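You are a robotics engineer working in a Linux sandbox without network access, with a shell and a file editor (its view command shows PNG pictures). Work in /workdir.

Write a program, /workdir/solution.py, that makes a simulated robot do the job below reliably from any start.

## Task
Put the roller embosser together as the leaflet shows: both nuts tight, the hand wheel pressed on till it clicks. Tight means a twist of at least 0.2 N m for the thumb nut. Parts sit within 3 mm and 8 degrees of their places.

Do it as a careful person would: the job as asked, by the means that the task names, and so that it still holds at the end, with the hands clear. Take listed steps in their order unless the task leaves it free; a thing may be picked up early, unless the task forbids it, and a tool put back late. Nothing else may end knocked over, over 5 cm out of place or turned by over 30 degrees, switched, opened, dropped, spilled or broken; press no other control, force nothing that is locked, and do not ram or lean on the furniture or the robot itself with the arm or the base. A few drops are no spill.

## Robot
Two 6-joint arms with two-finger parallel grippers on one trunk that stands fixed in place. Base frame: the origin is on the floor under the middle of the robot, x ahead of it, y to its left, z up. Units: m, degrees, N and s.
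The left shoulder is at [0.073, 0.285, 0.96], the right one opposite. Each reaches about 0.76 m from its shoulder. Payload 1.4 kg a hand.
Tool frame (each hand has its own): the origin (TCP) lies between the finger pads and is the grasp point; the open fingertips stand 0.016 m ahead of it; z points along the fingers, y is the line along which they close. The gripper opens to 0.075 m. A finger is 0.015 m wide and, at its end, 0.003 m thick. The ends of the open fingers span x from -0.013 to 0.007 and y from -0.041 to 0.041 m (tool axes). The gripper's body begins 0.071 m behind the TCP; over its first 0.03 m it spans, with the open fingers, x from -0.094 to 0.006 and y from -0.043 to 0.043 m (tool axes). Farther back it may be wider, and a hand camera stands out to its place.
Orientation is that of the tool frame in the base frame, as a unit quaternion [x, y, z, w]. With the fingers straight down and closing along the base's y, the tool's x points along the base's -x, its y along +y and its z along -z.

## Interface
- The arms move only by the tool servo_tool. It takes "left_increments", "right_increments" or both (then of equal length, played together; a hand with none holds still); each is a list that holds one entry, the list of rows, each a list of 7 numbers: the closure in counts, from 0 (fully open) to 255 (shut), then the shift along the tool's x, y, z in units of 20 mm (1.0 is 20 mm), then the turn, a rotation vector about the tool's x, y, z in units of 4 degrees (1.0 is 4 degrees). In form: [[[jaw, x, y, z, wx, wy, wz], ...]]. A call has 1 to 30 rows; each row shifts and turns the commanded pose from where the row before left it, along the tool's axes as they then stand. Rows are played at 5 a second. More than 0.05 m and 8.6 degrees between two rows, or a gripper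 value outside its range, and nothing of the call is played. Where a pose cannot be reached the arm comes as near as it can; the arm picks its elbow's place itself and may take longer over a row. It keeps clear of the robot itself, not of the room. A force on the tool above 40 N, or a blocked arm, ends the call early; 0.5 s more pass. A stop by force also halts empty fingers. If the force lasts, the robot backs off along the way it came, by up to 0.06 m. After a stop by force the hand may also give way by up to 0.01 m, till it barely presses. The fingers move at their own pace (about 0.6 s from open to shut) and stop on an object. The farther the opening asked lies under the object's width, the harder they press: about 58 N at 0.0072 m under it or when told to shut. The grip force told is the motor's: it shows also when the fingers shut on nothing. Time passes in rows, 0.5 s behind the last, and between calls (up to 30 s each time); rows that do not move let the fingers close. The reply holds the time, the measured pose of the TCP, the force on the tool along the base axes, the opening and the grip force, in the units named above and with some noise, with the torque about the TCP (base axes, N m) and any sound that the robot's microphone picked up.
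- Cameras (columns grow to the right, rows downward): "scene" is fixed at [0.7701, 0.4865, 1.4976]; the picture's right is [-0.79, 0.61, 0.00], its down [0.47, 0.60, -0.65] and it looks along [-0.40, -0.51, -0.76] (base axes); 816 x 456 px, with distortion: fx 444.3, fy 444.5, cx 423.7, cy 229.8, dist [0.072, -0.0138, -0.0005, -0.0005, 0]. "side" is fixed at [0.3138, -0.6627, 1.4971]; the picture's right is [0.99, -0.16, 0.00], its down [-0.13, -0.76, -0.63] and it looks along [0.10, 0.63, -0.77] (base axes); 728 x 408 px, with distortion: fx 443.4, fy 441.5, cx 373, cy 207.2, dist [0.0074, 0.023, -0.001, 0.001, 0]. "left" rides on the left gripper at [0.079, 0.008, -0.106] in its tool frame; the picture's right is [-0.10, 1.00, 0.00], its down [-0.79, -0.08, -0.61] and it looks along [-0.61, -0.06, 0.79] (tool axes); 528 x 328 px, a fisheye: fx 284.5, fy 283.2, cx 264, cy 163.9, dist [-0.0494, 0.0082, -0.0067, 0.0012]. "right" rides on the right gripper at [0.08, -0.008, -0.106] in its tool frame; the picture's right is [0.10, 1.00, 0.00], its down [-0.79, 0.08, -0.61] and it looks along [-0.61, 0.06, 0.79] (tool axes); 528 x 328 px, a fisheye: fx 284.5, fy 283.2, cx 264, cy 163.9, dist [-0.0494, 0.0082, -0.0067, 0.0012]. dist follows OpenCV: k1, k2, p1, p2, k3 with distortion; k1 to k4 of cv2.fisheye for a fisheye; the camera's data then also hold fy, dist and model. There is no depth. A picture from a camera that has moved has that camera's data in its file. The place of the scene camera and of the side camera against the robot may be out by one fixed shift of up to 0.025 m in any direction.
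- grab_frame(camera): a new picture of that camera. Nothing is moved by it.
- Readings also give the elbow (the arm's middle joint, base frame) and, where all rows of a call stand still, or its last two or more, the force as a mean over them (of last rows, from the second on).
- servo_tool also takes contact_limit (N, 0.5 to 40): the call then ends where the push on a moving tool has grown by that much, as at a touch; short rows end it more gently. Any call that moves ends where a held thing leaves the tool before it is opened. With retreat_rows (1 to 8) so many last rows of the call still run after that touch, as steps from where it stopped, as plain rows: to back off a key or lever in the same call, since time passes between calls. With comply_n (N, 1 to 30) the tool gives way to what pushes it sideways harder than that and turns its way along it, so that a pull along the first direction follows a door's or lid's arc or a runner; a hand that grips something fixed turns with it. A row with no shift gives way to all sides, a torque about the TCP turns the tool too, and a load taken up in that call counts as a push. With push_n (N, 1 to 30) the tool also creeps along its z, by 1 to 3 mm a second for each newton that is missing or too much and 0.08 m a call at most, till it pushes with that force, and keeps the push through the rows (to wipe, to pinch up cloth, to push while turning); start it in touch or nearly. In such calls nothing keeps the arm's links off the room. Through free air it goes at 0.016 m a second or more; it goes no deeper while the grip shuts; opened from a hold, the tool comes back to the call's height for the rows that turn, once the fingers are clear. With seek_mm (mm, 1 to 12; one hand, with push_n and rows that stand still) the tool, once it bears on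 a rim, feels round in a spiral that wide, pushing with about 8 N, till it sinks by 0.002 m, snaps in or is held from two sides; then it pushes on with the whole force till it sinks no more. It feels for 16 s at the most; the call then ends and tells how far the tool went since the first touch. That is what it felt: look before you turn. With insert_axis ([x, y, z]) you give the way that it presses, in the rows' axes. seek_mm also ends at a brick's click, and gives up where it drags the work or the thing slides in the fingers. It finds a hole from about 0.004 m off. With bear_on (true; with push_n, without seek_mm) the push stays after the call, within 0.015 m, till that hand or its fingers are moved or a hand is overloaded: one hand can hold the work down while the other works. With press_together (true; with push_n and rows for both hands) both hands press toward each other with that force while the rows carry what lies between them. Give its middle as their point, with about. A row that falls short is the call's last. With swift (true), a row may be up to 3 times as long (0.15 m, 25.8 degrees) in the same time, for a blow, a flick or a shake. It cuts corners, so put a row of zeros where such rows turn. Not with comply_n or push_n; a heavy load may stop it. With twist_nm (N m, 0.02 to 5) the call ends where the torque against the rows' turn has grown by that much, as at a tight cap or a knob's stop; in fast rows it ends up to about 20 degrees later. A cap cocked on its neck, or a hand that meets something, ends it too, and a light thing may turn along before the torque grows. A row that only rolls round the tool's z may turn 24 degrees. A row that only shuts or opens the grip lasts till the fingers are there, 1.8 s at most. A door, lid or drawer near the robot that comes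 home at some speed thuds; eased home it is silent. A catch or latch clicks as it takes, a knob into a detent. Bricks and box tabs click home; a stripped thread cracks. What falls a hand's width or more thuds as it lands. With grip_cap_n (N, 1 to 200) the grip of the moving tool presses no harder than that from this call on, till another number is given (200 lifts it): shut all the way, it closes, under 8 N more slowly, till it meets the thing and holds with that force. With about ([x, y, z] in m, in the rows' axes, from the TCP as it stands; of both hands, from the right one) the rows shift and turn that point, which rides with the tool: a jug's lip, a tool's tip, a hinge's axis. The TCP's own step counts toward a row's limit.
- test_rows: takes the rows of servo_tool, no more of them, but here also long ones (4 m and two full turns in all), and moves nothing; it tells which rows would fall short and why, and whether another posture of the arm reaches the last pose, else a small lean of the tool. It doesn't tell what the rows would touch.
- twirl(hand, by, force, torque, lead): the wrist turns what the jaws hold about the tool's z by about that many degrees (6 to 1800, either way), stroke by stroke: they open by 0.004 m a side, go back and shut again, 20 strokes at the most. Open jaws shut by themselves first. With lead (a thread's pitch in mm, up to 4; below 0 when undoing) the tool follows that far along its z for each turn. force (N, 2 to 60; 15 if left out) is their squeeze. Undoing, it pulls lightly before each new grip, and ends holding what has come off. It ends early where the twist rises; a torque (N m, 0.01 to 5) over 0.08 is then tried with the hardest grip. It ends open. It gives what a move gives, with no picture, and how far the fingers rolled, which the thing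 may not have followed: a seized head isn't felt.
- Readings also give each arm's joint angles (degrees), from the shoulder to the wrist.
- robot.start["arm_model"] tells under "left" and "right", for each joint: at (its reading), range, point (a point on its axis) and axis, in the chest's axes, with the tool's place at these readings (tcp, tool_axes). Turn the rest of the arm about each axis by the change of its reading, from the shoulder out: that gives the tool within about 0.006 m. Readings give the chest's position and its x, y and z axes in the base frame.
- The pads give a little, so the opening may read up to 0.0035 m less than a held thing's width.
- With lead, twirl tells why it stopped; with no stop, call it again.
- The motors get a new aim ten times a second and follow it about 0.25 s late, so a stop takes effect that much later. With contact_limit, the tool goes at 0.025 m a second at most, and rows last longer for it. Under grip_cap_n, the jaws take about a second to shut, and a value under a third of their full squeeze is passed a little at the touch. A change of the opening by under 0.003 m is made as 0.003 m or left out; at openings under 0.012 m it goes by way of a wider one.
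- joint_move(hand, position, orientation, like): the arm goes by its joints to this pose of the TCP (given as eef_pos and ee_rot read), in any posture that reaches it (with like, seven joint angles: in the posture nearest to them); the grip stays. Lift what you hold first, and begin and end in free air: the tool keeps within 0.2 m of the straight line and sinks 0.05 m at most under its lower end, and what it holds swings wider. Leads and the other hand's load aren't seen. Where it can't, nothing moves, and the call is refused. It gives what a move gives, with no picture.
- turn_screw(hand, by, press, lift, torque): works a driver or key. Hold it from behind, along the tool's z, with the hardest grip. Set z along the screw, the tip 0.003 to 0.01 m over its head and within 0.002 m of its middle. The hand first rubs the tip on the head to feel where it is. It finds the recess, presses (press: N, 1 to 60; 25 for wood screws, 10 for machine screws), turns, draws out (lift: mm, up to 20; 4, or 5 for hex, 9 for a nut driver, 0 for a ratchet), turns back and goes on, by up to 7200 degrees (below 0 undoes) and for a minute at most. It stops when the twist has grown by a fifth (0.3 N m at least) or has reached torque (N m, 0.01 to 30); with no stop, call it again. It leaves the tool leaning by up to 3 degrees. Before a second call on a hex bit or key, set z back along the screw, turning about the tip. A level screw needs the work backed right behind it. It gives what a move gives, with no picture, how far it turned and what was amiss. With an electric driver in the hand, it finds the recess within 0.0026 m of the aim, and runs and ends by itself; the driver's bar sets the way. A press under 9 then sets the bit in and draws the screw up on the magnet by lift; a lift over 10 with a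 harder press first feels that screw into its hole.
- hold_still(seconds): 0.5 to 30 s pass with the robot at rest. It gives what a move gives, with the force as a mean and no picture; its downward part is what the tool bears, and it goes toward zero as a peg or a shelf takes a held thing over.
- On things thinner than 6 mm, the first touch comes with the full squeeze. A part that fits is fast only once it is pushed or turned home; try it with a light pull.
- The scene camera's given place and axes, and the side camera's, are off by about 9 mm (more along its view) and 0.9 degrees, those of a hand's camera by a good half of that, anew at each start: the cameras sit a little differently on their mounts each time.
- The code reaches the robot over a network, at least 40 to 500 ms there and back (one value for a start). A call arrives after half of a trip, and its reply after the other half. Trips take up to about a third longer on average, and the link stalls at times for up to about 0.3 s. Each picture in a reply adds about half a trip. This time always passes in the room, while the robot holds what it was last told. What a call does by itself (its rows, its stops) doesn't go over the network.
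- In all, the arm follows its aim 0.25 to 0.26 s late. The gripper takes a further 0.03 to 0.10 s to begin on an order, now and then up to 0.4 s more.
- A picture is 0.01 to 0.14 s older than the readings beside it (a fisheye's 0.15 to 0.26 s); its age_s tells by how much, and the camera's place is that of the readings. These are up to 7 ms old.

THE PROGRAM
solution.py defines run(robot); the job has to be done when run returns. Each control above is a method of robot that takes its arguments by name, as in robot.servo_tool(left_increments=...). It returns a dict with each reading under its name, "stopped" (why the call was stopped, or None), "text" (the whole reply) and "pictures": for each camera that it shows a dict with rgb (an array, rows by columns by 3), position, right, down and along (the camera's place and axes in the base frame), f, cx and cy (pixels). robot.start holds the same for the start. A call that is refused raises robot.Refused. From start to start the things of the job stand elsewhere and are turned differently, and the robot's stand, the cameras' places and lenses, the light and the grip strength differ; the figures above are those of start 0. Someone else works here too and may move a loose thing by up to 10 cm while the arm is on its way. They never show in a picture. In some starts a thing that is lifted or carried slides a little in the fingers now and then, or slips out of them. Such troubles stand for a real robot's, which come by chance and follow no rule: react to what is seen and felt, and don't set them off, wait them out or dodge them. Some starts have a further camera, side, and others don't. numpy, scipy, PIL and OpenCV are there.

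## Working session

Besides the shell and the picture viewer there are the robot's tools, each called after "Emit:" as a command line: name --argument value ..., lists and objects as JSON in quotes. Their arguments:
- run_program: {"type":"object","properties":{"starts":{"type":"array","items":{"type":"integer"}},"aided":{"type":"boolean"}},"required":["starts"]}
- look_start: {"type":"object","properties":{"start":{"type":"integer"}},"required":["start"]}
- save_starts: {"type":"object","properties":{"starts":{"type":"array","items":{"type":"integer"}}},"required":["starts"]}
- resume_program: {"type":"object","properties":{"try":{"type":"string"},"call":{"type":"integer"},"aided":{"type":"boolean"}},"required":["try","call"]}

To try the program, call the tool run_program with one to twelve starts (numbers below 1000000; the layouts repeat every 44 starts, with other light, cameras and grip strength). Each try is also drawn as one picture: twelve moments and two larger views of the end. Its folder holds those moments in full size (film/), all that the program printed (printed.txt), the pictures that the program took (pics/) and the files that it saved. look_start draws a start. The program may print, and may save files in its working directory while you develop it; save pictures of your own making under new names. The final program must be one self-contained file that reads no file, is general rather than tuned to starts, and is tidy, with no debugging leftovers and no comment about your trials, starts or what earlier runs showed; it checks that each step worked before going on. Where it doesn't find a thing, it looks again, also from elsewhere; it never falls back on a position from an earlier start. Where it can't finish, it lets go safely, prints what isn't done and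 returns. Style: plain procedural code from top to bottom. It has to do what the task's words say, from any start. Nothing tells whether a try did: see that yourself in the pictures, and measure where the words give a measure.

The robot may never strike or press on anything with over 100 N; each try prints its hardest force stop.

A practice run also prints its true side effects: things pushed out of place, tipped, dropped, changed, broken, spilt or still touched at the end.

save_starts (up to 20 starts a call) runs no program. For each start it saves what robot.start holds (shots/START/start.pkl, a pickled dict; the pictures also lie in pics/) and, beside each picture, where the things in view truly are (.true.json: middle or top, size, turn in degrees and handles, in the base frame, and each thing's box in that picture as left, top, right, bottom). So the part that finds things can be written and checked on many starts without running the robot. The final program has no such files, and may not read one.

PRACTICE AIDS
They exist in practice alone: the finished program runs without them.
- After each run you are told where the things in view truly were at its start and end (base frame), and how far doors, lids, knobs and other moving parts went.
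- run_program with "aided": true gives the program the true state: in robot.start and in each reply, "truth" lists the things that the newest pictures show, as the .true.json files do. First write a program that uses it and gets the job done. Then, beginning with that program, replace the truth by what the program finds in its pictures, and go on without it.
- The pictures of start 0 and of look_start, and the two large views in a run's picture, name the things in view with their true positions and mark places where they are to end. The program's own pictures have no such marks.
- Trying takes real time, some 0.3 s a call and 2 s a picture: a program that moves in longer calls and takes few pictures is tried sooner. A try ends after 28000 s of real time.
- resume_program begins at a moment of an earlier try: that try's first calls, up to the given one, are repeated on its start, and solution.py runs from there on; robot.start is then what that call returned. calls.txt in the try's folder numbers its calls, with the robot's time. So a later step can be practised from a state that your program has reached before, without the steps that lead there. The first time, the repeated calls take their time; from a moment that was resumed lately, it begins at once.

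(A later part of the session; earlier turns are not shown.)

```bash
cd /workdir; cat src/k_plan.py src/l_handle.py
```

```text
# ---------------------------------------------------------------- planning how to take a part and where to put it

def seat(kind, name, y, z, x=0.0, turned=np.eye(4)):
    return {"kind": kind, "name": name, "pose": shift(x * MM, y * MM, z * MM) @ turned}


def pair(kind, name, z, turned=np.eye(4)):
    return [seat(kind, name, AXIS_Y, z, x, turned) for x in (-SLOT_X, SLOT_X)]


# The parts' places in the frame, in the leaflet's order.
SEATS = (pair("half", "lower half bearing", SILL + 7) + [seat("rubber", "rubber roller", AXIS_Y, SILL + 14)]
         + pair("double", "double bearing", SILL + 29) + [seat("flower", "flower roller", AXIS_Y, SILL + 44)]
         + pair("half", "upper half bearing", SILL + 51, turn(X, 180)) + pair("pad", "spring pad", SILL + 64)
         + [seat("bridge", "top bridge", AXIS_Y, POST_TOP + 3)]
         + [seat("nut", "thumb nut", AXIS_Y + s * STUD_Y, POST_TOP + 11, s * SLOT_X) for s in (-1, 1)]
         + [seat("feed", "feed plate", FEED_Y, FEED_TOP + 5.5), seat("wheel", "hand wheel", AXIS_Y, SILL + 14, 104)])
SLIDERS = ("half", "double", "pad")
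SMALL = SLIDERS + ("nut",)
HALF_TURNS = [np.eye(4), turn(Z, 180)]
ALL_HALF_TURNS = HALF_TURNS + [turn(X, 180), turn(Y, 180)]
ROLLS = [turn(X, angle) for angle in range(0, 360, 10)]
# The turns after which a part is the same as before.
SYMMETRIES = {"half": HALF_TURNS, "double": ALL_HALF_TURNS, "pad": ALL_HALF_TURNS, "bridge": HALF_TURNS, "feed": HALF_TURNS,
              "rubber": ROLLS, "flower": ROLLS, "wheel": ROLLS,
              "nut": [turn(Z, angle) @ turn(X, over) for angle in range(0, 360, 15) for over in (0, 180)]}
LOOK_ALIKES = dict(SYMMETRIES, wheel=[roll @ half for roll in ROLLS for half in HALF_TURNS])


def patch(*boxes):
    """Points a millimetre apart on flat boxes."""
    return np.vstack([np.stack(np.meshgrid(*[spaced(*sorted(span), 1) for span in np.reshape(box, (3, 2))]), -1).reshape(-1, 3) for box in boxes])


def pinches(axis, width, lobes, anchors, depths, least, angles=range(0, 360, 10), extra=0.0):
    """Grasps across an axis, with an anchor so far before the TCP, whose fingers cover the least area (mm2) of each lobe."""
    closing, first, found = np.eye(3)[axis], Z if axis < 2 else X, []
    for angle in angles:
        along = -spin(np.radians(angle) * closing) @ first
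        for sign in (1, -1):
            axes = np.transpose([np.cross(sign * closing, along), sign * closing, along])
            for anchor in anchors:
                for aside, depth in [(aside, depth) for aside in (0, -4) for depth in depths]:
                    tcp = anchor - axes @ (aside, 0, depth)
                    x, _, z = np.transpose((np.vstack(lobes) - tcp) @ axes)
                    covered = (z < 14.5) & (x < 5.5) & (x > np.interp(-z, -FINGER[:, 0], FINGER[:, 1]) + 1)
                    area = min(part.sum() for part in np.split(covered, len(lobes)))
                    if area >= least:
                        cost = extra + 12 * np.sqrt(least / area) + 0.3 * abs(aside) + 0.08 * np.linalg.norm(anchor)
                        found.append((pose(axes, tcp * MM), width * MM, cost, axis))
    return found


def slider_grasps(height, upper, lower):
    top, middle = height / 2, [np.zeros(3)]
    face = patch((0, 0, -5.5, 5.5, lower - top, top - upper), *[(0, 0, t * 5.5, t * 16, -top, top) for t in (-1, 1)])
    depths = (5, 9, 12, 15, 19) if height > 20 else (5, 8, 10, 11.5, 13, 14.5)
    return (pinches(0, 19, [face], middle, depths, 40)
            + pinches(1, 32, [patch((s * 6.5, s * 9.5, 0, 0, -top, top)) for s in (-1, 1)], middle, depths, 5, extra=8)
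            + [grasp for s in (-1, 1) for grasp in pinches(1, 32, [patch((s * 6.5, s * 9.5, 0, 0, -top, top))], [s * 8 * X], (6, 10), 22, extra=30)]
            + pinches(2, height, [patch((-9.5, 9.5, t * 5.5, t * 11, 0, 0)) for t in (-1, 1)], middle, (5, 8, 10), 8, extra=5))


def make_grasps(kind):
    """The grasps of a kind of part: poses of the tool in its frame, widths, costs and closing axes."""
    from_above, middle = range(-50, 51, 10), [np.zeros(3)]
    if kind in SLIDERS:
        found = slider_grasps(*{"half": (14, 5, 0), "double": (30, 5, 5), "pad": (12, 0, 0)}[kind])
    elif kind in ROLLERS:
        found = pinches(1, 30, [patch((-49, 49, 0, 0, -1.5, 1.5))], np.outer((0, -15, 15, -28, 28), X), (5, 8), 30, from_above)
    elif kind == "bridge":
        found = pinches(1, 24, [patch((-66, 66, 0, 0, -3, 3))], np.outer((0, -25, 25, -50, 50), X), (9, 11, 12.5, 14), 10, from_above)
        found += pinches(0, 24, [patch((80, 80, 13, 30, -3, 3))], [np.array([80, 22.5, 0])], (11, 12.5, 14), 15, from_above, 30)
        found += pinches(0, 24, [patch((80, 80, -13, -30, -3, 3))], [np.array([80, -22.5, 0])], (11, 12.5, 14), 15, from_above, 30)
    elif kind == "feed":
        found = pinches(1, 44, [patch((-66, 66, 0, 0, -5.5, -1.5))], np.outer((0, -20, 20), X) - 3.5 * Z, (8, 10, 12), 25, from_above)
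        found += pinches(0, 3, [patch((48.5, 48.5, -22, 22, -1.5, 5.5))], np.outer((-12, 12), Y) + (48.5, 0, 2), (11, 12.5, 14), 20, from_above)
    elif kind == "nut":
        found = pinches(1, 26, [patch((-1.5, 1.5, 0, 0, -5, 5))], middle, (9, 11, 12, 13.5), 12, range(-90, 91, 10))
        found += pinches(2, 10, [patch((-9, 9, -9, 9, 0, 0))], middle, (10, 14), 40, [90], 5)
    else:
        found = pinches(1, 48, [patch((-7, 7, 0, 0, -1.5, 1.5))], middle, (5,), 25, from_above)
        found += pinches(0, 14, [patch((0, 0, -17, 17, -17, 17))], middle, (10, 18), 60, [0], 5)
    return dict(zip(("poses", "widths", "costs", "axes"), map(np.array, zip(*found))))


def rise_past(pieces, points, direction, margin):
    """How far the points have to move in a direction to be past the convex pieces, grown by the margin, for good."""
    planes, starts = np.vstack(pieces), np.cumsum([0] + [len(piece) for piece in pieces[:-1]])
    slope = planes[:, :3] @ direction
    slope[np.abs(slope) < 1e-6] = 1e-6
    where = (margin - planes[:, 3:] - planes[:, :3] @ points.T) / slope[:, None]
    leave = np.minimum.reduceat(np.where(slope[:, None] > 0, where, np.inf), starts)
    enter = np.maximum.reduceat(np.where(slope[:, None] < 0, where, -np.inf), starts)
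    return leave[enter < leave].max(initial=-1.0)


def needed_rise(tool, opening, things, direction, margin):
    """How far the gripper has to be drawn back in a direction to be clear of the things from there on."""
    gripper, rises = gripper_shape(opening), [-1.0]
    for thing in things:
        local = inverse(thing["pose"]) @ tool
        points, corners, way = apply(local, gripper["points"]), thing["shape"]["corners"], direction @ thing["pose"][:3, :3]
        low, high = corners.min(0) - 0.03, corners.max(0) + 0.03
        near = ((points > low) & (points < high)).all(1)
        if near.any():
            rises.append(rise_past(thing["shape"]["pieces"], points[near], way, margin))
            if thing["kind"] not in ("ground", "leaflet", "stand"):
                edges = apply(inverse(local), thing["shape"]["points"][::2])
                rises.append(rise_past(gripper["pieces"], edges[np.abs(edges[:, 1]) < 0.07], -direction @ tool[:3, :3], margin))
    return max(rises)


# The gripper's outermost points: those of a finger, which move with it, and those of the body and the camera.
FINGER_POINTS = np.array([(6, 0, 16), (-4.7, 0, 16), (6, 2.6, 16), (-4.7, 2.6, 16), (-13.2, 2, 8), (-12, 8, -12), (-45, 7, -26), (-94, 10, -42)]) * MM
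BODY_POINTS = np.array([(x, y, z) for x, half_width, z in ((-96, 48, -56), (8, 48, -56), (98, 22, -92)) for y in (-half_width, 0, half_width)]) * MM
LEAST_GAP = {"bridge": 0.2 * MM, "nut": 0.8 * MM}
# How far a part may be left to fall or slide into its place, and onto the mat.
MOST_DROP, MOST_DROP_ON_MAT = {"half": 18 * MM, "double": 12 * MM, "pad": 6 * MM, "rubber": 3 * MM, "flower": 3 * MM}, 5 * MM
REGRASP_COST = 45
# The last stretch to a grasp runs along the fingers.
APPROACH = 0.018
# Turns of the tool against a grasp (degrees). A part squares itself in closing fingers, and falls flat where it is let go tipped.
SQUARE = [(0, 0, 0)]
ASKEW = [(a, 0, b) for a in (0, 12, -12, 24, -24) for b in (0, 12, -12, 24, -24)]
TIPPED = [(0, a, 0) for a in (0, 12, -12, 24, -24)]


def outer_points(tools, openings):
    """For each tool pose and opening, the gripper's outermost points."""
    finger = FINGER_POINTS + np.multiply.outer(openings, Y / 2)[:, None]
    points = np.hstack([finger, finger * (1, -1, 1), np.tile(BODY_POINTS, (len(tools), 1, 1))])
    return points @ tools[:, :3, :3].transpose(0, 2, 1) + tools[:, None, :3, 3]


def touching(points, things):
    """Which sets of points have one inside one of the things."""
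    found = np.zeros(len(points), bool)
    if len(points):
        low, high = points.min((0, 1)), points.max((0, 1))
        for thing in things:
            corners = apply(thing["pose"], thing["shape"]["corners"])
            if (corners.min(0) < high).all() and (corners.max(0) > low).all():
                near = ((points > corners.min(0)) & (points < corners.max(0))).all(2) & ~found[:, None]
                found[np.nonzero(near)[0][distance_to(thing["shape"]["pieces"], apply(inverse(thing["pose"]), points[near])) < 0]] = True
    return found


def reach_costs(cell, tools):
    """For each arm and tool pose, a cost that grows with the tilt and near the joints' ends; infinite beyond them."""
    costs = []
    for arm in cell["arms"]:
        room = joint_room(arm, tools)
        close = np.maximum(0.15 - np.hypot(*(tools[:, :2, 3] - arm["shoulder"][:2]).T), 0)
        roll = np.abs(np.degrees(joints_at(arm, tools)[:, 4:])) @ (0.05, 0.03)
        costs.append(np.where(room > 0, 0.2 * np.maximum(9 - room, 0) ** 2 + 1000 * close + roll, np.inf))
    return np.array(costs) + 0.005 * np.degrees(np.arccos(np.clip(-tools[:, 2, 2], -1, 1))) ** 2


def hover_pose(tool):
    return shift(z=0.022) @ tool @ shift(z=-APPROACH)


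def obstacles(cell, thing):
    return [other for other in cell["things"] + [cell["rests"], cell["leaflet"]] if other is not thing]


def station(cell, thing, where, role, skews=SQUARE):
    """A pose where a part is taken, laid down or seated, with the costs of that by arm, variant (symmetry and skew) and grasp."""
    kind = thing["kind"]
    if kind not in cell["grasps"]:
        cell["grasps"][kind] = make_grasps(kind)
    grasps, symmetries = cell["grasps"][kind], np.array(SYMMETRIES[kind] * len(skews))
    skews = np.repeat(skews, len(SYMMETRIES[kind]), axis=0)
    turns = np.array([nudged(np.eye(4), np.r_[0, 0, 0, np.radians(skew)], 0.01 * Z) for skew in skews])
    poses, sizes = where @ symmetries, np.linalg.norm(skews, axis=1)
    usable = np.einsum("vi,gij,vj->vg", poses[:, 2, :3], grasps["poses"][:, :3, :3], turns[:, :3, 2]) < -0.55
    if role == "seat":
        usable &= grasps["axes"] == (0 if kind in SLIDERS + ("feed",) else 1)
    variant, grasp = np.nonzero(usable)
    tools = poses[variant] @ grasps["poses"][grasp] @ turns[variant]
    drops = {"take": 0 * sizes, "lay": MOST_DROP_ON_MAT + 0.2 * MM * sizes, "seat": 0 * sizes + MOST_DROP.get(kind, 0)}[role]
    points = outer_points(tools, grasps["widths"][grasp] + 5 * MM) + drops[variant, None, None] * Z
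    free = ~touching(points, [cell["ground"], STAND] + obstacles(cell, thing))
    costs = np.full((2,) + usable.shape, np.inf, np.float32)
    costs[:, variant[free], grasp[free]] = reach_costs(cell, tools[free]) + grasps["costs"][grasp[free]] / 2 + sizes[variant[free]]
    return {"role": role, "poses": poses, "symmetries": symmetries, "turns": turns, "sizes": sizes, "drops": drops,
            "costs": costs, "best": costs.min(1), "checked": {}}


def check_grasp(cell, thing, place, variant, grasp):
    """Raises the cost of a grasp at a station by what stands in its way, and notes how it is done. Returns the rise in cost."""
    kind, grasps, others = thing["kind"], cell["grasps"][thing["kind"]], obstacles(cell, thing)
    tool, width = place["poses"][variant] @ grasps["poses"][grasp] @ place["turns"][variant], grasps["widths"][grasp]
    held, rise, extra = tool @ inverse(grasps["poses"][grasp]), 0.0, np.inf
    way = cell["frame"]["pose"][:3, 0] if (kind, place["role"]) == ("wheel", "seat") else Z
    if place["role"] == "take":
        for side, margin, cost in ((7, 3, 0), (4.5, 2, 6), (3, 0.8, 20)):
            opening = min(width + (2 * side + 0.45 * place["sizes"][variant]) * MM, 0.074)
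            if (needed_rise(tool, opening, [cell["ground"]], Z, LEAST_GAP.get(kind, 1.2 * MM)) <= 0
                    and needed_rise(tool, opening, others, -tool[:3, 2], margin * MM) <= 0):
                eye = apply(hover_pose(tool), cell["arms"][0]["mount"][:3, 3] * (1, 0, 1))
                extra = cost + 40 * blocked(STAND["shape"]["pieces"], thing["pose"][None, :3, 3] - 0.015 * X, eye)[0]
                break
    else:
        opening = width + (5 if place["role"] == "seat" else 12) * MM
        rise = max(needed_rise(tool, opening, others + [cell["ground"]], way, 1.5 * MM), needed_rise(tool, width, others, way, 1.5 * MM), 0)
        if place["role"] == "lay":
            rise = max(rise, cell["mat"]["pose"][2, 3] - apply(held, thing["shape"]["corners"])[:, 2].min())
        if rise <= place["drops"][variant]:
            extra = 700 * rise
    passed = (tool, tool @ shift(z=-APPROACH) if place["role"] == "take" else shift(*0.055 * way[:2]) @ tool)
    if extra < np.inf and any(needed_rise(one, opening, [STAND], Z, 0.01) > 0 for one in passed):
        extra = np.inf
    place["checked"][variant, grasp] = {"opening": opening, "rise": rise, "held": held, "pose": place["poses"][variant],
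                                        "symmetry": place["symmetries"][variant], "skew": place["turns"][variant]}
    place["costs"][:, variant, grasp] += extra
    place["best"][:, grasp] = place["costs"][:, :, grasp].min(1)
    return extra


def cheapest_way(start, stages, goal):
    """The cheapest series of moves from the start by way of up to two stages: its cost, and for each move its ends, arm and grasp."""
    arriving, onward = [goal["best"]], []
    if stages:
        laying, taking = [np.array([stage[end]["best"] for stage in stages]) for end in (0, 1)]
        for _ in range(2):
            onward.append((taking + arriving[-1]).min((1, 2)) + REGRASP_COST)
            arriving.append((laying + onward[-1][:, None, None]).min(0))
    totals = [(start["best"] + table).min() for table in arriving]
    moves, here = [], start
    for level in range(int(np.argmin(totals)), -1, -1):
        arm, grasp = np.unravel_index((here["best"] + arriving[level]).argmin(), here["best"].shape)
        there, following = stages[np.argmin(laying[:, arm, grasp] + onward[level - 1])] if level else (goal, None)
        moves.append((here, there, arm, grasp))
        here = following
    return min(totals), moves


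def first_move(cell, thing, start, stages, goal, bound=np.inf):
    """The first move on the cheapest way all of whose grasps are free of obstacles, or None if that costs more than the bound."""
    for _ in range(1500):
        cost, moves = cheapest_way(start, stages, goal)
        if cost >= bound:
            break
        ends = [(place, place["costs"][arm, :, grasp].argmin(), grasp) for here, there, arm, grasp in moves for place in (here, there)]
        if not any(end[1:] not in end[0]["checked"] and check_grasp(cell, thing, *end) > 2 for end in ends):
            (_, there, arm, grasp), grasps = moves[0], cell["grasps"][thing["kind"]]
            taking, release = [place["checked"][variant, grasp] for place, variant, _ in ends[:2]]
            return {"cost": cost, "moves": len(moves), "thing": thing, "arm": cell["arms"][arm], "final": there["role"] == "seat", "release": release,
                    "grasp": grasps["poses"][grasp], "width": grasps["widths"][grasp], **{key: taking[key] for key in ("opening", "symmetry", "skew")}}
    return None


def room_on_mat(cell, things):
    """For each spot of the grid, how far it is from the things; tall things count as nearer."""
    room = np.full(GRID.shape[:2], np.inf)
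    for thing in things:
        points = apply(inverse(cell["mat"]["pose"]) @ thing["pose"], thing["shape"]["skin"])
        for height in (-1, 0.02, 0.04, 0.08):
            free = np.ones(GRID.shape[:2], np.uint8)
            free[grid_places(points[points[:, 2] > height])] = 0
            room = np.minimum(room, 4 * MM * cv2.distanceTransform(free, cv2.DIST_L2, 5) - 0.6 * max(height, 0))
    return room


def grid_places(points):
    """The rows and columns of the grid's spots nearest to points given on the mat."""
    places = ((points[..., :2] - GRID[0, 0, :2]) / (4 * MM)).round().astype(int)
    return tuple(np.moveaxis(np.clip(places, 0, np.array(GRID.shape[:2]) - 1), -1, 0))


def resting_places(cell, thing, avoid=()):
    """Poses in which the part can lie on the mat: for each way of lying and each arm, one that it reaches well and that has room round it."""
    kind, mat, found = thing["kind"], cell["mat"]["pose"], []
    room = room_on_mat(cell, cell["things"] + [cell["rests"]] + list(avoid))
    spots = GRID[::3, ::3][(np.abs(GRID[::3, ::3, :2]) < (MAT_HALF - 30) * MM).all(2)]
    distances = [np.abs(np.linalg.norm((apply(mat, spots) - arm["shoulder"])[:, :2], axis=1) - 0.31) for arm in cell["arms"]]
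    for lie in [lie for lie, _ in LIES[kind] if lie is UPRIGHT or kind == "half" and lie is not ON_END]:
        for yaw in range(0, 360 if kind == "wheel" or lie is ON_SIDE else 180, 20):
            outline_points = spots[:, None] + apply(turn(Z, yaw) @ lie, thing["shape"]["points"][::12])
            crowding = 4 * np.maximum(0.03 - room[grid_places(outline_points)].min(1), 0)
            crowding += 2 * np.maximum(np.abs(outline_points[..., :2]) - MAT_HALF * MM, 0).max((1, 2))
            for distance in distances:
                best = np.argmin(distance + crowding + (crowding > 0.1))
                found.append(resting(cell, kind, mat @ shift(*spots[best]) @ turn(Z, yaw) @ lie))
    return found


def plan_move(cell, things, where):
    """The next move of whichever of the parts is most easily brought to a pose in the frame, or None."""
    kind, best = things[0]["kind"], None
    goal = station(cell, things[0], where, "seat")
    for taking, laying, good_enough in ((SQUARE, None, 55), (ASKEW, None, 70), (ASKEW, SQUARE, 130), (ASKEW, TIPPED, np.inf)):
        places = resting_places(cell, things[0]) if laying and kind not in ROLLERS else []
        stages = [(station(cell, things[0], place, "lay", laying if kind in SMALL else SQUARE), station(cell, things[0], place, "take")) for place in places]
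        for thing in things:
            start = station(cell, thing, thing["pose"], "take", taking if kind in SMALL + ("bridge",) else SQUARE)
            best = first_move(cell, thing, start, stages, goal, best["cost"] if best else np.inf) or best
        if best and best["cost"] < good_enough:
            break
    return best


def plan_aside(cell, thing, avoid):
    """A move of a part to a free spot that is clear of the things to be avoided, or None."""
    start, best = station(cell, thing, thing["pose"], "take", ASKEW), None
    for place in resting_places(cell, thing, avoid):
        best = first_move(cell, thing, start, [], station(cell, thing, place, "lay", TIPPED), best["cost"] if best else np.inf) or best
    return best


# ---------------------------------------------------------------- taking a part and setting it down

# A held part's blurred outline makes it seem nearer to the camera by this much.
SEEN_NEARER = 1.1 * MM


def advance(cell, arm, tool, speed=0.08, share=1.0, **options):
    """Moves the command by what lies between the tool and a pose, so that the arm's present lag is made up for."""
    step = share * gap(arm["read"], reading_for(arm, tool))
    return play(cell, [(arm, line(arm["aim"], nudged(arm["aim"], step), speed))], **options)


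def settle_at(cell, arm, tool, tolerance=0.8 * MM, tries=3):
    for _ in range(tries):
        distance, angle = apart(tool_now(arm), tool)
        if distance > tolerance or angle > 0.8:
            advance(cell, arm, tool, share=0.85)


def refit(cell, view, thing):
    """Fits a loose part to a close view. Returns whether it is still about there."""
    kind, guesses = thing["kind"], []
    for look_alike in [np.eye(4)] + [turn(X, 180)] * (kind == "half"):
        guess = make_thing(kind, thing["pose"] @ look_alike, spread_of((3.5 * MM, 3.5 * MM, 1.5 * MM), (1.5, 1.5, 6 if kind in SLIDERS else 1.5)))
        others = [other for other in cell["things"] if other is not thing]
        search_thing([view], guess, others)
        settle(cell, [view], guess, others, (4, 3, 2))
        guesses.append(guess)
    if (thing["unsure"] or max(guess["support"] for guess in guesses) < LEAST_SUPPORT[kind] + 0.12) and SHAPES[kind]["radius"] < 0.04:
        study_colours(cell, view, thing)
        turns = [pose(cell["mat"]["pose"][:3, :3]) @ one for one in orientations(kind)]
        guesses += filter(None, [fit_at(cell, [view], [evidence(view, kind)], kind, thing["pose"][:3, 3], turns, others, 0.014)])
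    best = max(guesses, key=merit)
    if kind == "half":
        best["pose"] = with_groove(view, best["pose"], thing["pose"])
    else:
        best["pose"] = min((best["pose"] @ same for same in LOOK_ALIKES[kind]), key=lambda one: apart(one, thing["pose"])[1])
    thing["pose"], thing["support"], thing["unsure"] = best["pose"], best["support"], False
    return best["support"] > LEAST_SUPPORT[kind] and best["seen"] > 60


def grasp_pose(plan):
    """The planned grasp on the part as it is now known."""
    return plan["thing"]["pose"] @ plan["symmetry"] @ plan["grasp"] @ plan["skew"]


def hover_over(cell, plan):
    """Brings the open fingers over the part and looks at it. Returns whether it is there."""
    arm = plan["arm"]
    park(cell, other_arm(cell, arm))
    arm["asked"] = max(plan["opening"], 0.04)
    travel(cell, arm, hover_pose(grasp_pose(plan)))
    if plan["thing"]["seat"]:
        return look_at_frame(cell, arm)["frame seen"]
    view = take_view(cell, arm)
    align(cell, view, plan["thing"])
    return refit(cell, view, plan["thing"])


def take(cell, plan):
    """Closes the fingers on the part and lifts it. Returns whether it is in the hand."""
    arm, thing, tool = plan["arm"], plan["thing"], grasp_pose(plan)
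    arm["asked"] = plan["opening"]
    advance(cell, arm, tool @ shift(z=-APPROACH))
    settle_at(cell, arm, tool @ shift(z=-APPROACH), 1.2 * MM, 2)
    advance(cell, arm, tool)
    settle_at(cell, arm, tool, 1.2 * MM, 1)
    set_opening(cell, arm, 0.0)
    if not grips(arm, plan["width"]):
        thing["unsure"] = True
        let_go(cell, arm, plan["opening"], -APPROACH * tool[:3, 2])
        return False
    arm["in hand"] = arm["as taken"] = squared_up(inverse(tool_now(arm)) @ thing["pose"] @ plan["symmetry"], inverse(plan["grasp"]))
    arm["way back"] = {"held": tool_now(arm) @ arm["in hand"], "pose": thing["pose"], "rise": 0.0, "opening": plan["opening"]}
    arm["held"], arm["width"], thing["seat"] = thing, plan["width"], None
    advance(cell, arm, shift(z=0.03) @ tool_now(arm))
    return True


def squared_up(in_hand, planned):
    """The pose in the hand that the closing fingers leave: as planned, but for what can slide between flat pads."""
    return nudged(planned, gap(planned, in_hand) * (1, 0, 1, 0, 1, 0))


def let_go(cell, arm, opening, away):
    """Opens the fingers, draws the hand back so far, and raises it clear of everything."""
    arm["held"] = None
    set_opening(cell, arm, opening)
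    back = shift(*away) @ tool_now(arm)
    way = [reading_for(arm, tool) for tool in (back, shift(z=needed_lift(cell, arm, back)) @ back)]
    way = [nudged(arm["aim"], gap(arm["read"], reading)) for reading in way]
    play(cell, [(arm, line(arm["aim"], way[0], 0.06) + line(way[0], way[1], 0.12))])


def move_frame(cell, where):
    """Notes a new pose of the frame, with all that is in it."""
    for thing in cell["things"]:
        if thing["seat"]:
            thing["pose"] = where @ thing["seat"]["pose"]
    cell["frame"]["pose"] = where


def fit_held(cell, view):
    """Fits the pose in the hand of what the hand holds: as it was taken, or slid in the fingers if that fits clearly better."""
    arm = view["arm"]
    tool, guesses = tool_now(arm), []
    others = [thing for thing in cell["things"] if thing is not arm["held"]]
    for slide in (1, 3.5):
        guess = make_thing(arm["held"]["kind"], tool @ arm["in hand"], spread_of(np.array([1.5 * slide, 0.6, 1.2 * slide]) * MM, (1.2, 4 * slide, 1.2), tool[:3, :3]))
        guess["expected"] = tool @ arm["as taken"]
        search_thing([view], guess, others)
        adjust([view], [guess], (4, 3, 3, 2, 2), others)
        guesses.append(guess)
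    slid = merit(guesses[1]) > 1.5 * max(merit(guesses[0]), 0) + 15
    if guesses[slid]["seen"] > 80:
        arm["in hand"] = inverse(tool) @ shift(*SEEN_NEARER * unit((guesses[slid]["pose"] - view["camera"])[:3, 3])) @ guesses[slid]["pose"]
        arm["as taken"] = arm["in hand"] if slid else arm["as taken"]
    arm["held"].update(pose=tool @ arm["in hand"], support=guesses[slid]["support"], seen=guesses[slid]["seen"])


def set_down(cell, arm, release):
    """Lays the held part down."""
    thing, end = arm["held"], shift(z=release["rise"]) @ release["held"]
    travel(cell, arm, shift(z=0.02) @ end @ inverse(arm["in hand"]))
    view = take_view(cell, arm)
    align(cell, view, thing)
    fit_held(cell, view)
    settle_at(cell, arm, shift(z=0.008) @ end @ inverse(arm["in hand"]), 1.5 * MM)
    advance(cell, arm, shift(z=-2.5 * MM) @ end @ inverse(arm["in hand"]), 0.03)
    let_go(cell, arm, release["opening"], -0.025 * tool_now(arm)[:3, 2])
    thing["pose"], thing["unsure"] = release["pose"], apart(release["pose"], release["held"])[1] > 5


def look_for(cell, thing):
    """Forgets where a part was and looks for it, beginning there."""
    cell["things"] = [other for other in cell["things"] if other is not thing]
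    search(cell, thing["kind"], thing["pose"][:3, 3] * (1, 1, 0) + cell["mat"]["pose"][2, 3] * Z)


def pick_up(cell, plan):
    """Looks at the part, and takes it if it lies as planned. Returns whether it is in the hand."""
    thing, before = plan["thing"], plan["thing"]["pose"]
    if not hover_over(cell, plan):
        look_for(cell, thing)
        return False
    distance, angle = apart(before, thing["pose"])
    return distance < 0.008 and angle < 10 and take(cell, plan)


def recover(cell, plan):
    """After a slip: raises the empty hand and looks for the part."""
    let_go(cell, plan["arm"], plan["opening"], 0.02 * Z)
    look_for(cell, plan["thing"])


def lay_aside(cell, thing, avoid):
    """Moves a part to a free spot that is clear of the things to be avoided."""
    for _ in range(4):
        plan = any(other is thing for other in cell["things"]) and plan_aside(cell, thing, avoid)
        try:
            if plan and pick_up(cell, plan):
                set_down(cell, plan["arm"], plan["release"])
                return
        except Slip:
            recover(cell, plan)


def look_at_frame(cell, arm):
    """Takes a view and fits the frame, the hand's place and the pose of what it holds. Returns the view."""
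    view = take_view(cell, arm)
    frame = make_thing("frame", cell["frame"]["pose"], spread_of((2.5 * MM, 2.5 * MM, 0.01 * MM), (0.01, 0.01, 1)))
    others = [thing for thing in cell["things"] if thing is not cell["frame"]]
    view["camera"] = tool_now(arm) @ arm["mount"]
    search_camera(view, [frame], others, spread_of(2 * MM, 0.6))
    adjust([view], [frame], (4, 3, 3, 2, 2), others, CAMERA_SPREAD)
    view["frame seen"] = frame["support"] > LEAST_SUPPORT["frame"] or frame["seen"] < 150
    cell["frame"]["support"] = frame["support"]
    if view["frame seen"]:
        move_frame(cell, frame["pose"])
        arm["beyond"] = gap(true_tool(arm, arm["read"]), view["camera"] @ inverse(arm["mount"]))
    view["camera"] = tool_now(arm) @ arm["mount"]
    if arm["held"]:
        fit_held(cell, view)
    return view
```

```bash
cd /workdir; cat src/m_frame.py src/m_seat.py
```

```text
# ---------------------------------------------------------------- sliding the frame to where both hands reach it

WORK_SPOT, WORK_YAWS = np.array([0.385, 0.0]), (122, 114)
BASE_HALF = np.array([94, 62.5]) * MM
# With its aim this far above the grasp, the soft arm bears a good half of the frame's weight.
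EASING = 0.024


def clamp_fits(cell, where, spare):
    """Whether the hand wheel can be pressed with the frame at this pose or that much nearer to the robot."""
    return all(clamp_costs(cell, shift(-nearer) @ where).min() < 20 for nearer in (0, spare))


def working_place(cell):
    """The pose for the frame: near the robot, with room to turn there, and with its back to the right arm."""
    on_mat = GRID[::2, ::2].reshape(-1, 3)
    spots = apply(cell["mat"]["pose"], on_mat[(np.abs(on_mat[:, 0] + 0.025) < 0.076) & (np.abs(on_mat[:, 1]) < 0.13)])
    costs = (((spots[:, :2] - WORK_SPOT) / (0.06, 0.1)) ** 2).sum(1)
    for thing in cell["things"] + [cell["rests"]]:
        if thing is not cell["frame"] and not thing["seat"]:
            points = apply(thing["pose"], thing["shape"]["points"][::6])
            room = np.linalg.norm(spots[:, None, :2] - points[:, :2], axis=2).min(1) - np.linalg.norm(BASE_HALF)
            costs += np.minimum((np.maximum(0.05 - room, 0) / 0.025) ** 4, 0.7 if thing["kind"] in SMALL else np.inf)
    places = [shift(*spots[k]) @ turn(Z, yaw) for k in np.argsort(costs) for yaw in WORK_YAWS if spots[k, 0] > WORK_SPOT[0]]
    return next((place for place in places if clamp_fits(cell, place, 0.015)), places[0])


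def frame_path(start, end):
    """Poses of the frame while it first slides and then turns."""
    step = gap(start, end) * (1, 1, 0, 0, 0, 1)
    slides, turns = int(np.linalg.norm(step[:3]) / 0.009) + 1, int(np.degrees(abs(step[5])) / 4.5) + 1
    shares = [(k / slides, 0) for k in range(slides)] + [(1, k / turns) for k in range(turns)] + [(1, 1)]
    return np.array([nudged(start, step * np.repeat(share, 3)) for share in shares])


def in_the_way(thing, path):
    points = apply(thing["pose"], thing["shape"]["points"][::6])
    gaps = [np.linalg.norm(np.maximum(np.abs(apply(inverse(one), points)[:, :2]) - BASE_HALF, 0), axis=1).min() for one in path]
    return min(gaps) < min(0.02, gaps[0] - 0.003) or gaps[-1] < 0.025


def post_grasps(cell):
    """Grasps on the frame's tall posts, with their widths, whose open fingers are clear of the frame and of what is in it."""
    found = []
    frame = [make_thing("frame", np.eye(4))] + [make_thing(thing["kind"], thing["seat"]["pose"]) for thing in cell["things"] if thing["seat"]]
    for x in (-SLOT_X, SLOT_X):
        for axis, width, y in ((0, 12, AXIS_Y - STUD_Y), (0, 12, AXIS_Y + STUD_Y), (1, 60, AXIS_Y)):
            for tilt in range(-40, 41, 10):
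                for closing in np.outer((1, -1), np.eye(3)[axis]):
                    along = -spin(np.radians(tilt) * closing) @ Z
                    tool = pose(np.transpose([np.cross(closing, along), closing, along]), np.array([x, y, 74]) * MM) @ shift(4 * MM)
                    opening = min((width + 22) * MM, 0.075)
                    if outer_points(tool[None], [opening])[0, :, 2].min() > 0.052 and needed_rise(tool, opening, frame, -along, 4 * MM) <= 0:
                        found.append((tool, width * MM, opening))
    return found


def plan_drag(cell, path):
    """The arm and grasp that take the frame farthest along its path, and the part of the path that they manage."""
    grasps, choices = post_grasps(cell), []
    if not grasps:
        return None
    tools = path @ np.array([grasp for grasp, _, _ in grasps])[:, None]
    all_costs = reach_costs(cell, tools.reshape(-1, 4, 4)).reshape(2, len(grasps), -1)
    for arm, arm_costs in zip(cell["arms"], all_costs):
        for grasp, costs in zip(grasps, arm_costs):
            count = np.argmax(np.r_[costs > 22, True])
            if count:
                choices.append((count - 0.1 * costs[:count].max() - 0.1 * costs[0], count, arm, grasp))
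    best = None
    for mark, count, arm, (grasp, width, opening) in sorted(choices, key=lambda choice: -choice[0]):
        if best and mark <= best["mark"]:
            break
        free = next((k for k in range(0, count, 3) if needed_rise(path[k] @ grasp, opening, [STAND, cell["leaflet"]], Z, 0.022) > 0), count + 2) - 2
        if free > 1 and (not best or mark - count + free > best["mark"]):
            best = {"mark": mark - count + free, "path": path[:free], "thing": cell["frame"], "arm": arm, "grasp": grasp,
                    "width": width, "opening": opening, "symmetry": np.eye(4), "skew": np.eye(4)}
    return best


def drag(cell, plan):
    """Takes the frame by a post, lifts that end off the mat, slides it along the planned path and lets it go."""
    arm, frame = plan["arm"], cell["frame"]
    settle_at(cell, arm, grasp_pose(plan) @ shift(z=-0.04), 2 * MM, 1)
    advance(cell, arm, grasp_pose(plan))
    set_opening(cell, arm, 0.0)
    if grips(arm, plan["width"]):
        in_hand, sag = inverse(tool_now(arm)) @ frame["pose"], gap(arm["read"], arm["aim"])
        tools = [one @ inverse(in_hand) for one in frame_path(frame["pose"], plan["path"][-1])]
        way = [shift(z=EASING) @ nudged(reading_for(arm, tool), sag) for tool in tools]
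        moving = play(cell, [(arm, line(arm["aim"], way[0], 0.06) + way + way[-1:])])
        for _ in range(3):
            behind = gap(tool_now(arm) @ in_hand, plan["path"][-1]) * (1, 1, 0, 0, 0, 1)
            if moving and (np.linalg.norm(behind[:2]) > 8 * MM or abs(behind[5]) > np.radians(3)):
                pivot = (arm["aim"] @ in_hand)[:3, 3]
                moving = play(cell, [(arm, line(arm["aim"], nudged(arm["aim"], 0.8 * behind, pivot), 0.05))])
        rested = tool_now(arm) @ in_hand
        move_frame(cell, shift(*rested[:2, 3], frame["pose"][2, 3]) @ turn(Z, heading(rested[:3, 0])))
        play(cell, [(arm, line(arm["aim"], nudged(reading_for(arm, frame["pose"] @ inverse(in_hand)), sag), 0.04))])
    let_go(cell, arm, plan["opening"], -0.05 * tool_now(arm)[:3, 2])


def fit_frame(cell, view, doubt):
    """Fits the frame, which may be so far (m) from where it was. Returns whether the view bears it out."""
    guess = make_thing("frame", cell["frame"]["pose"], spread_of((doubt, doubt, 0.01 * MM), (0.01, 0.01, 500 * doubt)))
    others = [thing for thing in cell["things"] if thing is not cell["frame"]]
    search_thing([view], guess, others)
    adjust([view], [guess], (5, 4, 3, 3, 2, 2), others)
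    if guess["support"] > LEAST_SUPPORT["frame"]:
        move_frame(cell, guess["pose"])
    return guess["support"] > LEAST_SUPPORT["frame"]


def find_frame(cell):
    """Looks at the frame, and searches for it if it isn't there."""
    frame = cell["frame"]
    spot = apply(frame["pose"], 0.04 * Z)
    view = view_of(cell, best_viewer(cell, spot), spot, 0.25)
    align(cell, view, frame)
    if not fit_frame(cell, view, 0.008):
        built = [thing for thing in cell["things"] if thing is frame or thing["seat"]]
        cell["things"] = [thing for thing in cell["things"] if not (thing is frame or thing["seat"])]
        search(cell, "frame", frame["pose"][:3, 3])
        if missing(cell, "frame"):
            raise Trouble("the frame was not found")
        found = cell["things"].pop()
        cell["things"] += built
        move_frame(cell, found["pose"])


def bring_frame(cell):
    """Slides and turns the frame to its working place, first laying aside what is in its way."""
    goal, frame = working_place(cell), cell["frame"]
    for _ in range(8):
        distance, angle = apart(frame["pose"], goal)
        if distance < 0.022 and angle < 10 and clamp_fits(cell, frame["pose"], 0.006):
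            return
        path = frame_path(frame["pose"], goal)
        ghosts = [make_thing("frame", one) for one in path[::-6]]
        for thing in [thing for thing in cell["things"] if thing["kind"] in SMALL and not thing["seat"] and in_the_way(thing, path)]:
            lay_aside(cell, thing, ghosts)
        plan = plan_drag(cell, path)
        if not plan:
            return
        arm = plan["arm"]
        park(cell, other_arm(cell, arm))
        arm["asked"] = plan["opening"]
        travel(cell, arm, grasp_pose(plan) @ shift(z=-0.06))
        if look_at_frame(cell, arm)["frame seen"]:
            drag(cell, plan)
        find_frame(cell)


# ---------------------------------------------------------------- putting parts into the frame

# How far a nut slides onto its stud before the thread takes it.
NUT_LEAD_IN = 4 * MM
# Where a part is first held and looked at (mm): so far beside its way in, and so far before it would touch.
FIRST_HOVER = {"feed": (0, -15, 15), "wheel": (0, 0, 40)}
# How far short of its place a part may be let go; the others slide home by themselves once they are guided.
MOST_SHORT = {"bridge": 4 * MM, "feed": 4 * MM, "wheel": 6 * MM}


def guide_axes(kind):
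    """Two directions across the way on which a part goes in, and the direction that it comes from, in the frame's axes."""
    return np.transpose([Y, Z, X]) if kind == "wheel" else np.eye(3)


def tool_for(cell, arm, place, rise, aside=(0, 0)):
    """The tool pose that has the held part so far off a place given in the frame's own axes."""
    return cell["frame"]["pose"] @ shift(*guide_axes(arm["held"]["kind"]) @ np.r_[aside, rise]) @ place @ inverse(arm["in hand"])


def offset_now(cell, arm, place):
    """From a place in the frame to the held part, along its guide axes."""
    return (apply(inverse(cell["frame"]["pose"]), arm["held"]["pose"][:3, 3]) - place[:3, 3]) @ guide_axes(arm["held"]["kind"])


def steer(cell, arm, place, shifts, speed=0.04):
    """Takes the command through these shifts along the held part's guide axes. Returns the part's offset after that."""
    axes = cell["frame"]["pose"][:3, :3] @ guide_axes(arm["held"]["kind"])
    aims = [arm["aim"]] + [shift(*axes @ one) @ arm["aim"] for one in shifts]
    play(cell, [(arm, [step for a, b in zip(aims, aims[1:]) for step in line(a, b, speed)])])
    return offset_now(cell, arm, place)


def ring(radius):
    """Shifts that go once round and back to the middle."""
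    return [radius * spin(angle * Z) @ X for angle in np.arange(7) * np.pi / 3] + [np.zeros(3)]


def enter(cell, arm, place, entry, aside):
    """Lowers the held part in small steps, keeping it in line, and feels round where it rests. Returns the rise that it gets to."""
    offsets = [offset_now(cell, arm, place)]
    while offsets[-1][2] > entry - 2 * MM and len(offsets) < 14:
        offsets.append(steer(cell, arm, place, [np.r_[0.6 * (aside - offsets[-1][:2]), -3.5 * MM]]))
        span = 2 if offsets[-1][2] < entry + 4 * MM else 4
        if len(offsets) > span and offsets[-1 - span][2] - offsets[-1][2] < 2 * MM:
            break
    for radius in (4 * MM, 6 * MM):
        if offsets[-1][2] > entry - 2 * MM:
            offsets.append(steer(cell, arm, place, ring(radius)))
    return offsets[-1][2]


def slide_down(cell, arm, place, goal, lean=0.0):
    """Slides the guided part down to a rise, leaning so far along the first guide axis. Returns the rise that it gets to."""
    level = rise = offset_now(cell, arm, place)[2]
    lowest, stalls = goal - (4 if goal > 1.5 * MM else 6) * MM, 0
    while rise > goal + 1.5 * MM and stalls < (2 if rise < goal + 8 * MM else 4):
        step, before = np.array([lean, 0, max(level - 18 * MM, rise - 20 * MM, lowest) - level]), rise
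        level, lean = level + step[2], 0.0
        rise = steer(cell, arm, place, [step + aside for aside in ring(stalls * 2.5 * MM)] if stalls else [step], 0.045)[2]
        stalls += before - rise < 1.5 * MM or level <= lowest
    return rise


def slip_past_collar(cell, arm, place, goal):
    """Seats a bearing over a roller. It may land on the collar: then it drags the roller inward and comes down again."""
    outward = np.sign(place[0, 3]) * X
    rise = slide_down(cell, arm, place, goal, 3 * MM * outward[0])
    for attempt in range(3):
        if rise > goal + 3.5 * MM or rise > 3.3 * MM and attempt == 0:
            dragging = [-4 * Z, -4 * Z - 13 * outward, 13 * Z - 4 * outward, 13 * Z + 2 * outward, np.zeros(3)]
            rise = steer(cell, arm, place, np.array(dragging) * MM)[2]
    return rise


def entry_rise(kind, place):
    """The rise over its place at which a part comes level with the top of the posts or pins, or with the end of the stub."""
    if kind == "wheel":
        return 14 * MM
    top = {"bridge": STUD_TOP, "nut": STUD_TOP, "feed": FEED_PIN_TOP}.get(kind, POST_TOP) * MM
    return top - (place[2, 3] - COLLAR if kind in ROLLERS else apply(place, SHAPES[kind]["corners"])[:, 2].min())


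def near_hole(arm):
    """The held feed plate's hole that is next to the fingers, in the plate's own axes."""
    return FEED_X * MM * np.sign(inverse(arm["in hand"])[0, 3]) * X


def tipped(arm, place, degrees):
    """The feed plate's place, turned about its near hole so that the far end is up."""
    return place @ nudged(np.eye(4), np.r_[0, 0, 0, np.radians(degrees) * np.cross(Z, unit(near_hole(arm)))], near_hole(arm))


def swing_onto_pin(cell, arm, place):
    """With the feed plate's near hole on its pin, lowers the far end and swings it to and fro over the other pin."""
    levelling = gap(arm["held"]["pose"], cell["frame"]["pose"] @ tipped(arm, place, -1))[3:]
    pivot = apply(arm["aim"] @ arm["in hand"], near_hole(arm))
    aims = [arm["aim"]] + [nudged(arm["aim"], np.r_[-7 * MM * Z, levelling + np.radians(swing) * Z], pivot) for swing in (0, 3, -3, 2, 0)]
    play(cell, [(arm, [step for a, b in zip(aims, aims[1:]) for step in line(a, b, 0.03, 1.2)])])


def line_up(cell, arm, place, rise):
    """Brings the held part to rest over its place, looking again after each long correction. Returns whether the frame is there."""
    for _ in range(3):
        if not look_at_frame(cell, arm)["frame seen"]:
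            return False
        distance, angle = apart(tool_now(arm), tool_for(cell, arm, place, rise))
        settle_at(cell, arm, tool_for(cell, arm, place, rise), 1.2 * MM, 2)
        if distance < 0.015 and angle < 3:
            break
    return True


def bring_home(cell, arm, place, goal):
    """Takes a part that has found its way in down to a rise. Returns whether it got near enough to be let go."""
    kind = arm["held"]["kind"]
    if kind == "feed":
        swing_onto_pin(cell, arm, place)
    if kind == "double" or kind == "half" and place[2, 3] > 0.05:
        slip_past_collar(cell, arm, place, goal)
    else:
        slide_down(cell, arm, place, goal)
    if kind == "wheel":
        look_at_frame(cell, arm)
    return offset_now(cell, arm, place)[2] < MOST_SHORT.get(kind, np.inf)


def feel_way_in(cell, arm, place, entry, goal):
    """Tries the held part at its place and at spots round it, till it is guided and goes home. Returns whether it did."""
    entering, rim = tipped(arm, place, 3) if arm["held"]["kind"] == "feed" else place, entry
    for attempt in range(16):
        aside = 1.1 * MM * np.sqrt(attempt % 8) * spin(2.4 * attempt * Z)[:2, 0]
        if attempt % 4 < 2 and not line_up(cell, arm, entering, rim + 7 * MM):
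            break
        rise = enter(cell, arm, entering, rim, aside)
        if rise < rim - 2 * MM and bring_home(cell, arm, place, goal):
            return True
        rim = max(entry, min(rise, entry + 3 * MM))
        advance(cell, arm, tool_for(cell, arm, entering, rim + 13 * MM), 0.05)
    return False


def put_in(cell, plan, seat_pose):
    """Puts the held part into its place and lets it go. Returns whether it did."""
    arm, kind = plan["arm"], plan["thing"]["kind"]
    place = seat_pose @ plan["release"]["symmetry"]
    entry, hover = entry_rise(kind, place), np.array(FIRST_HOVER.get(kind, (0, 0, 15))) * MM
    travel(cell, arm, tool_for(cell, arm, place, entry + hover[2], hover[:2]))
    if kind in ROLLERS:
        if not line_up(cell, arm, place, entry + 5 * MM):
            return False
        entry = COLLAR - 2 * MM
        advance(cell, arm, tool_for(cell, arm, place, entry + 14 * MM), 0.05)
    if not feel_way_in(cell, arm, place, entry, {"nut": entry - NUT_LEAD_IN, "wheel": 2 * MM}.get(kind, plan["release"]["rise"])):
        return False
    let_go(cell, arm, plan["release"]["opening"], 0.02 * Z)
    return True
```

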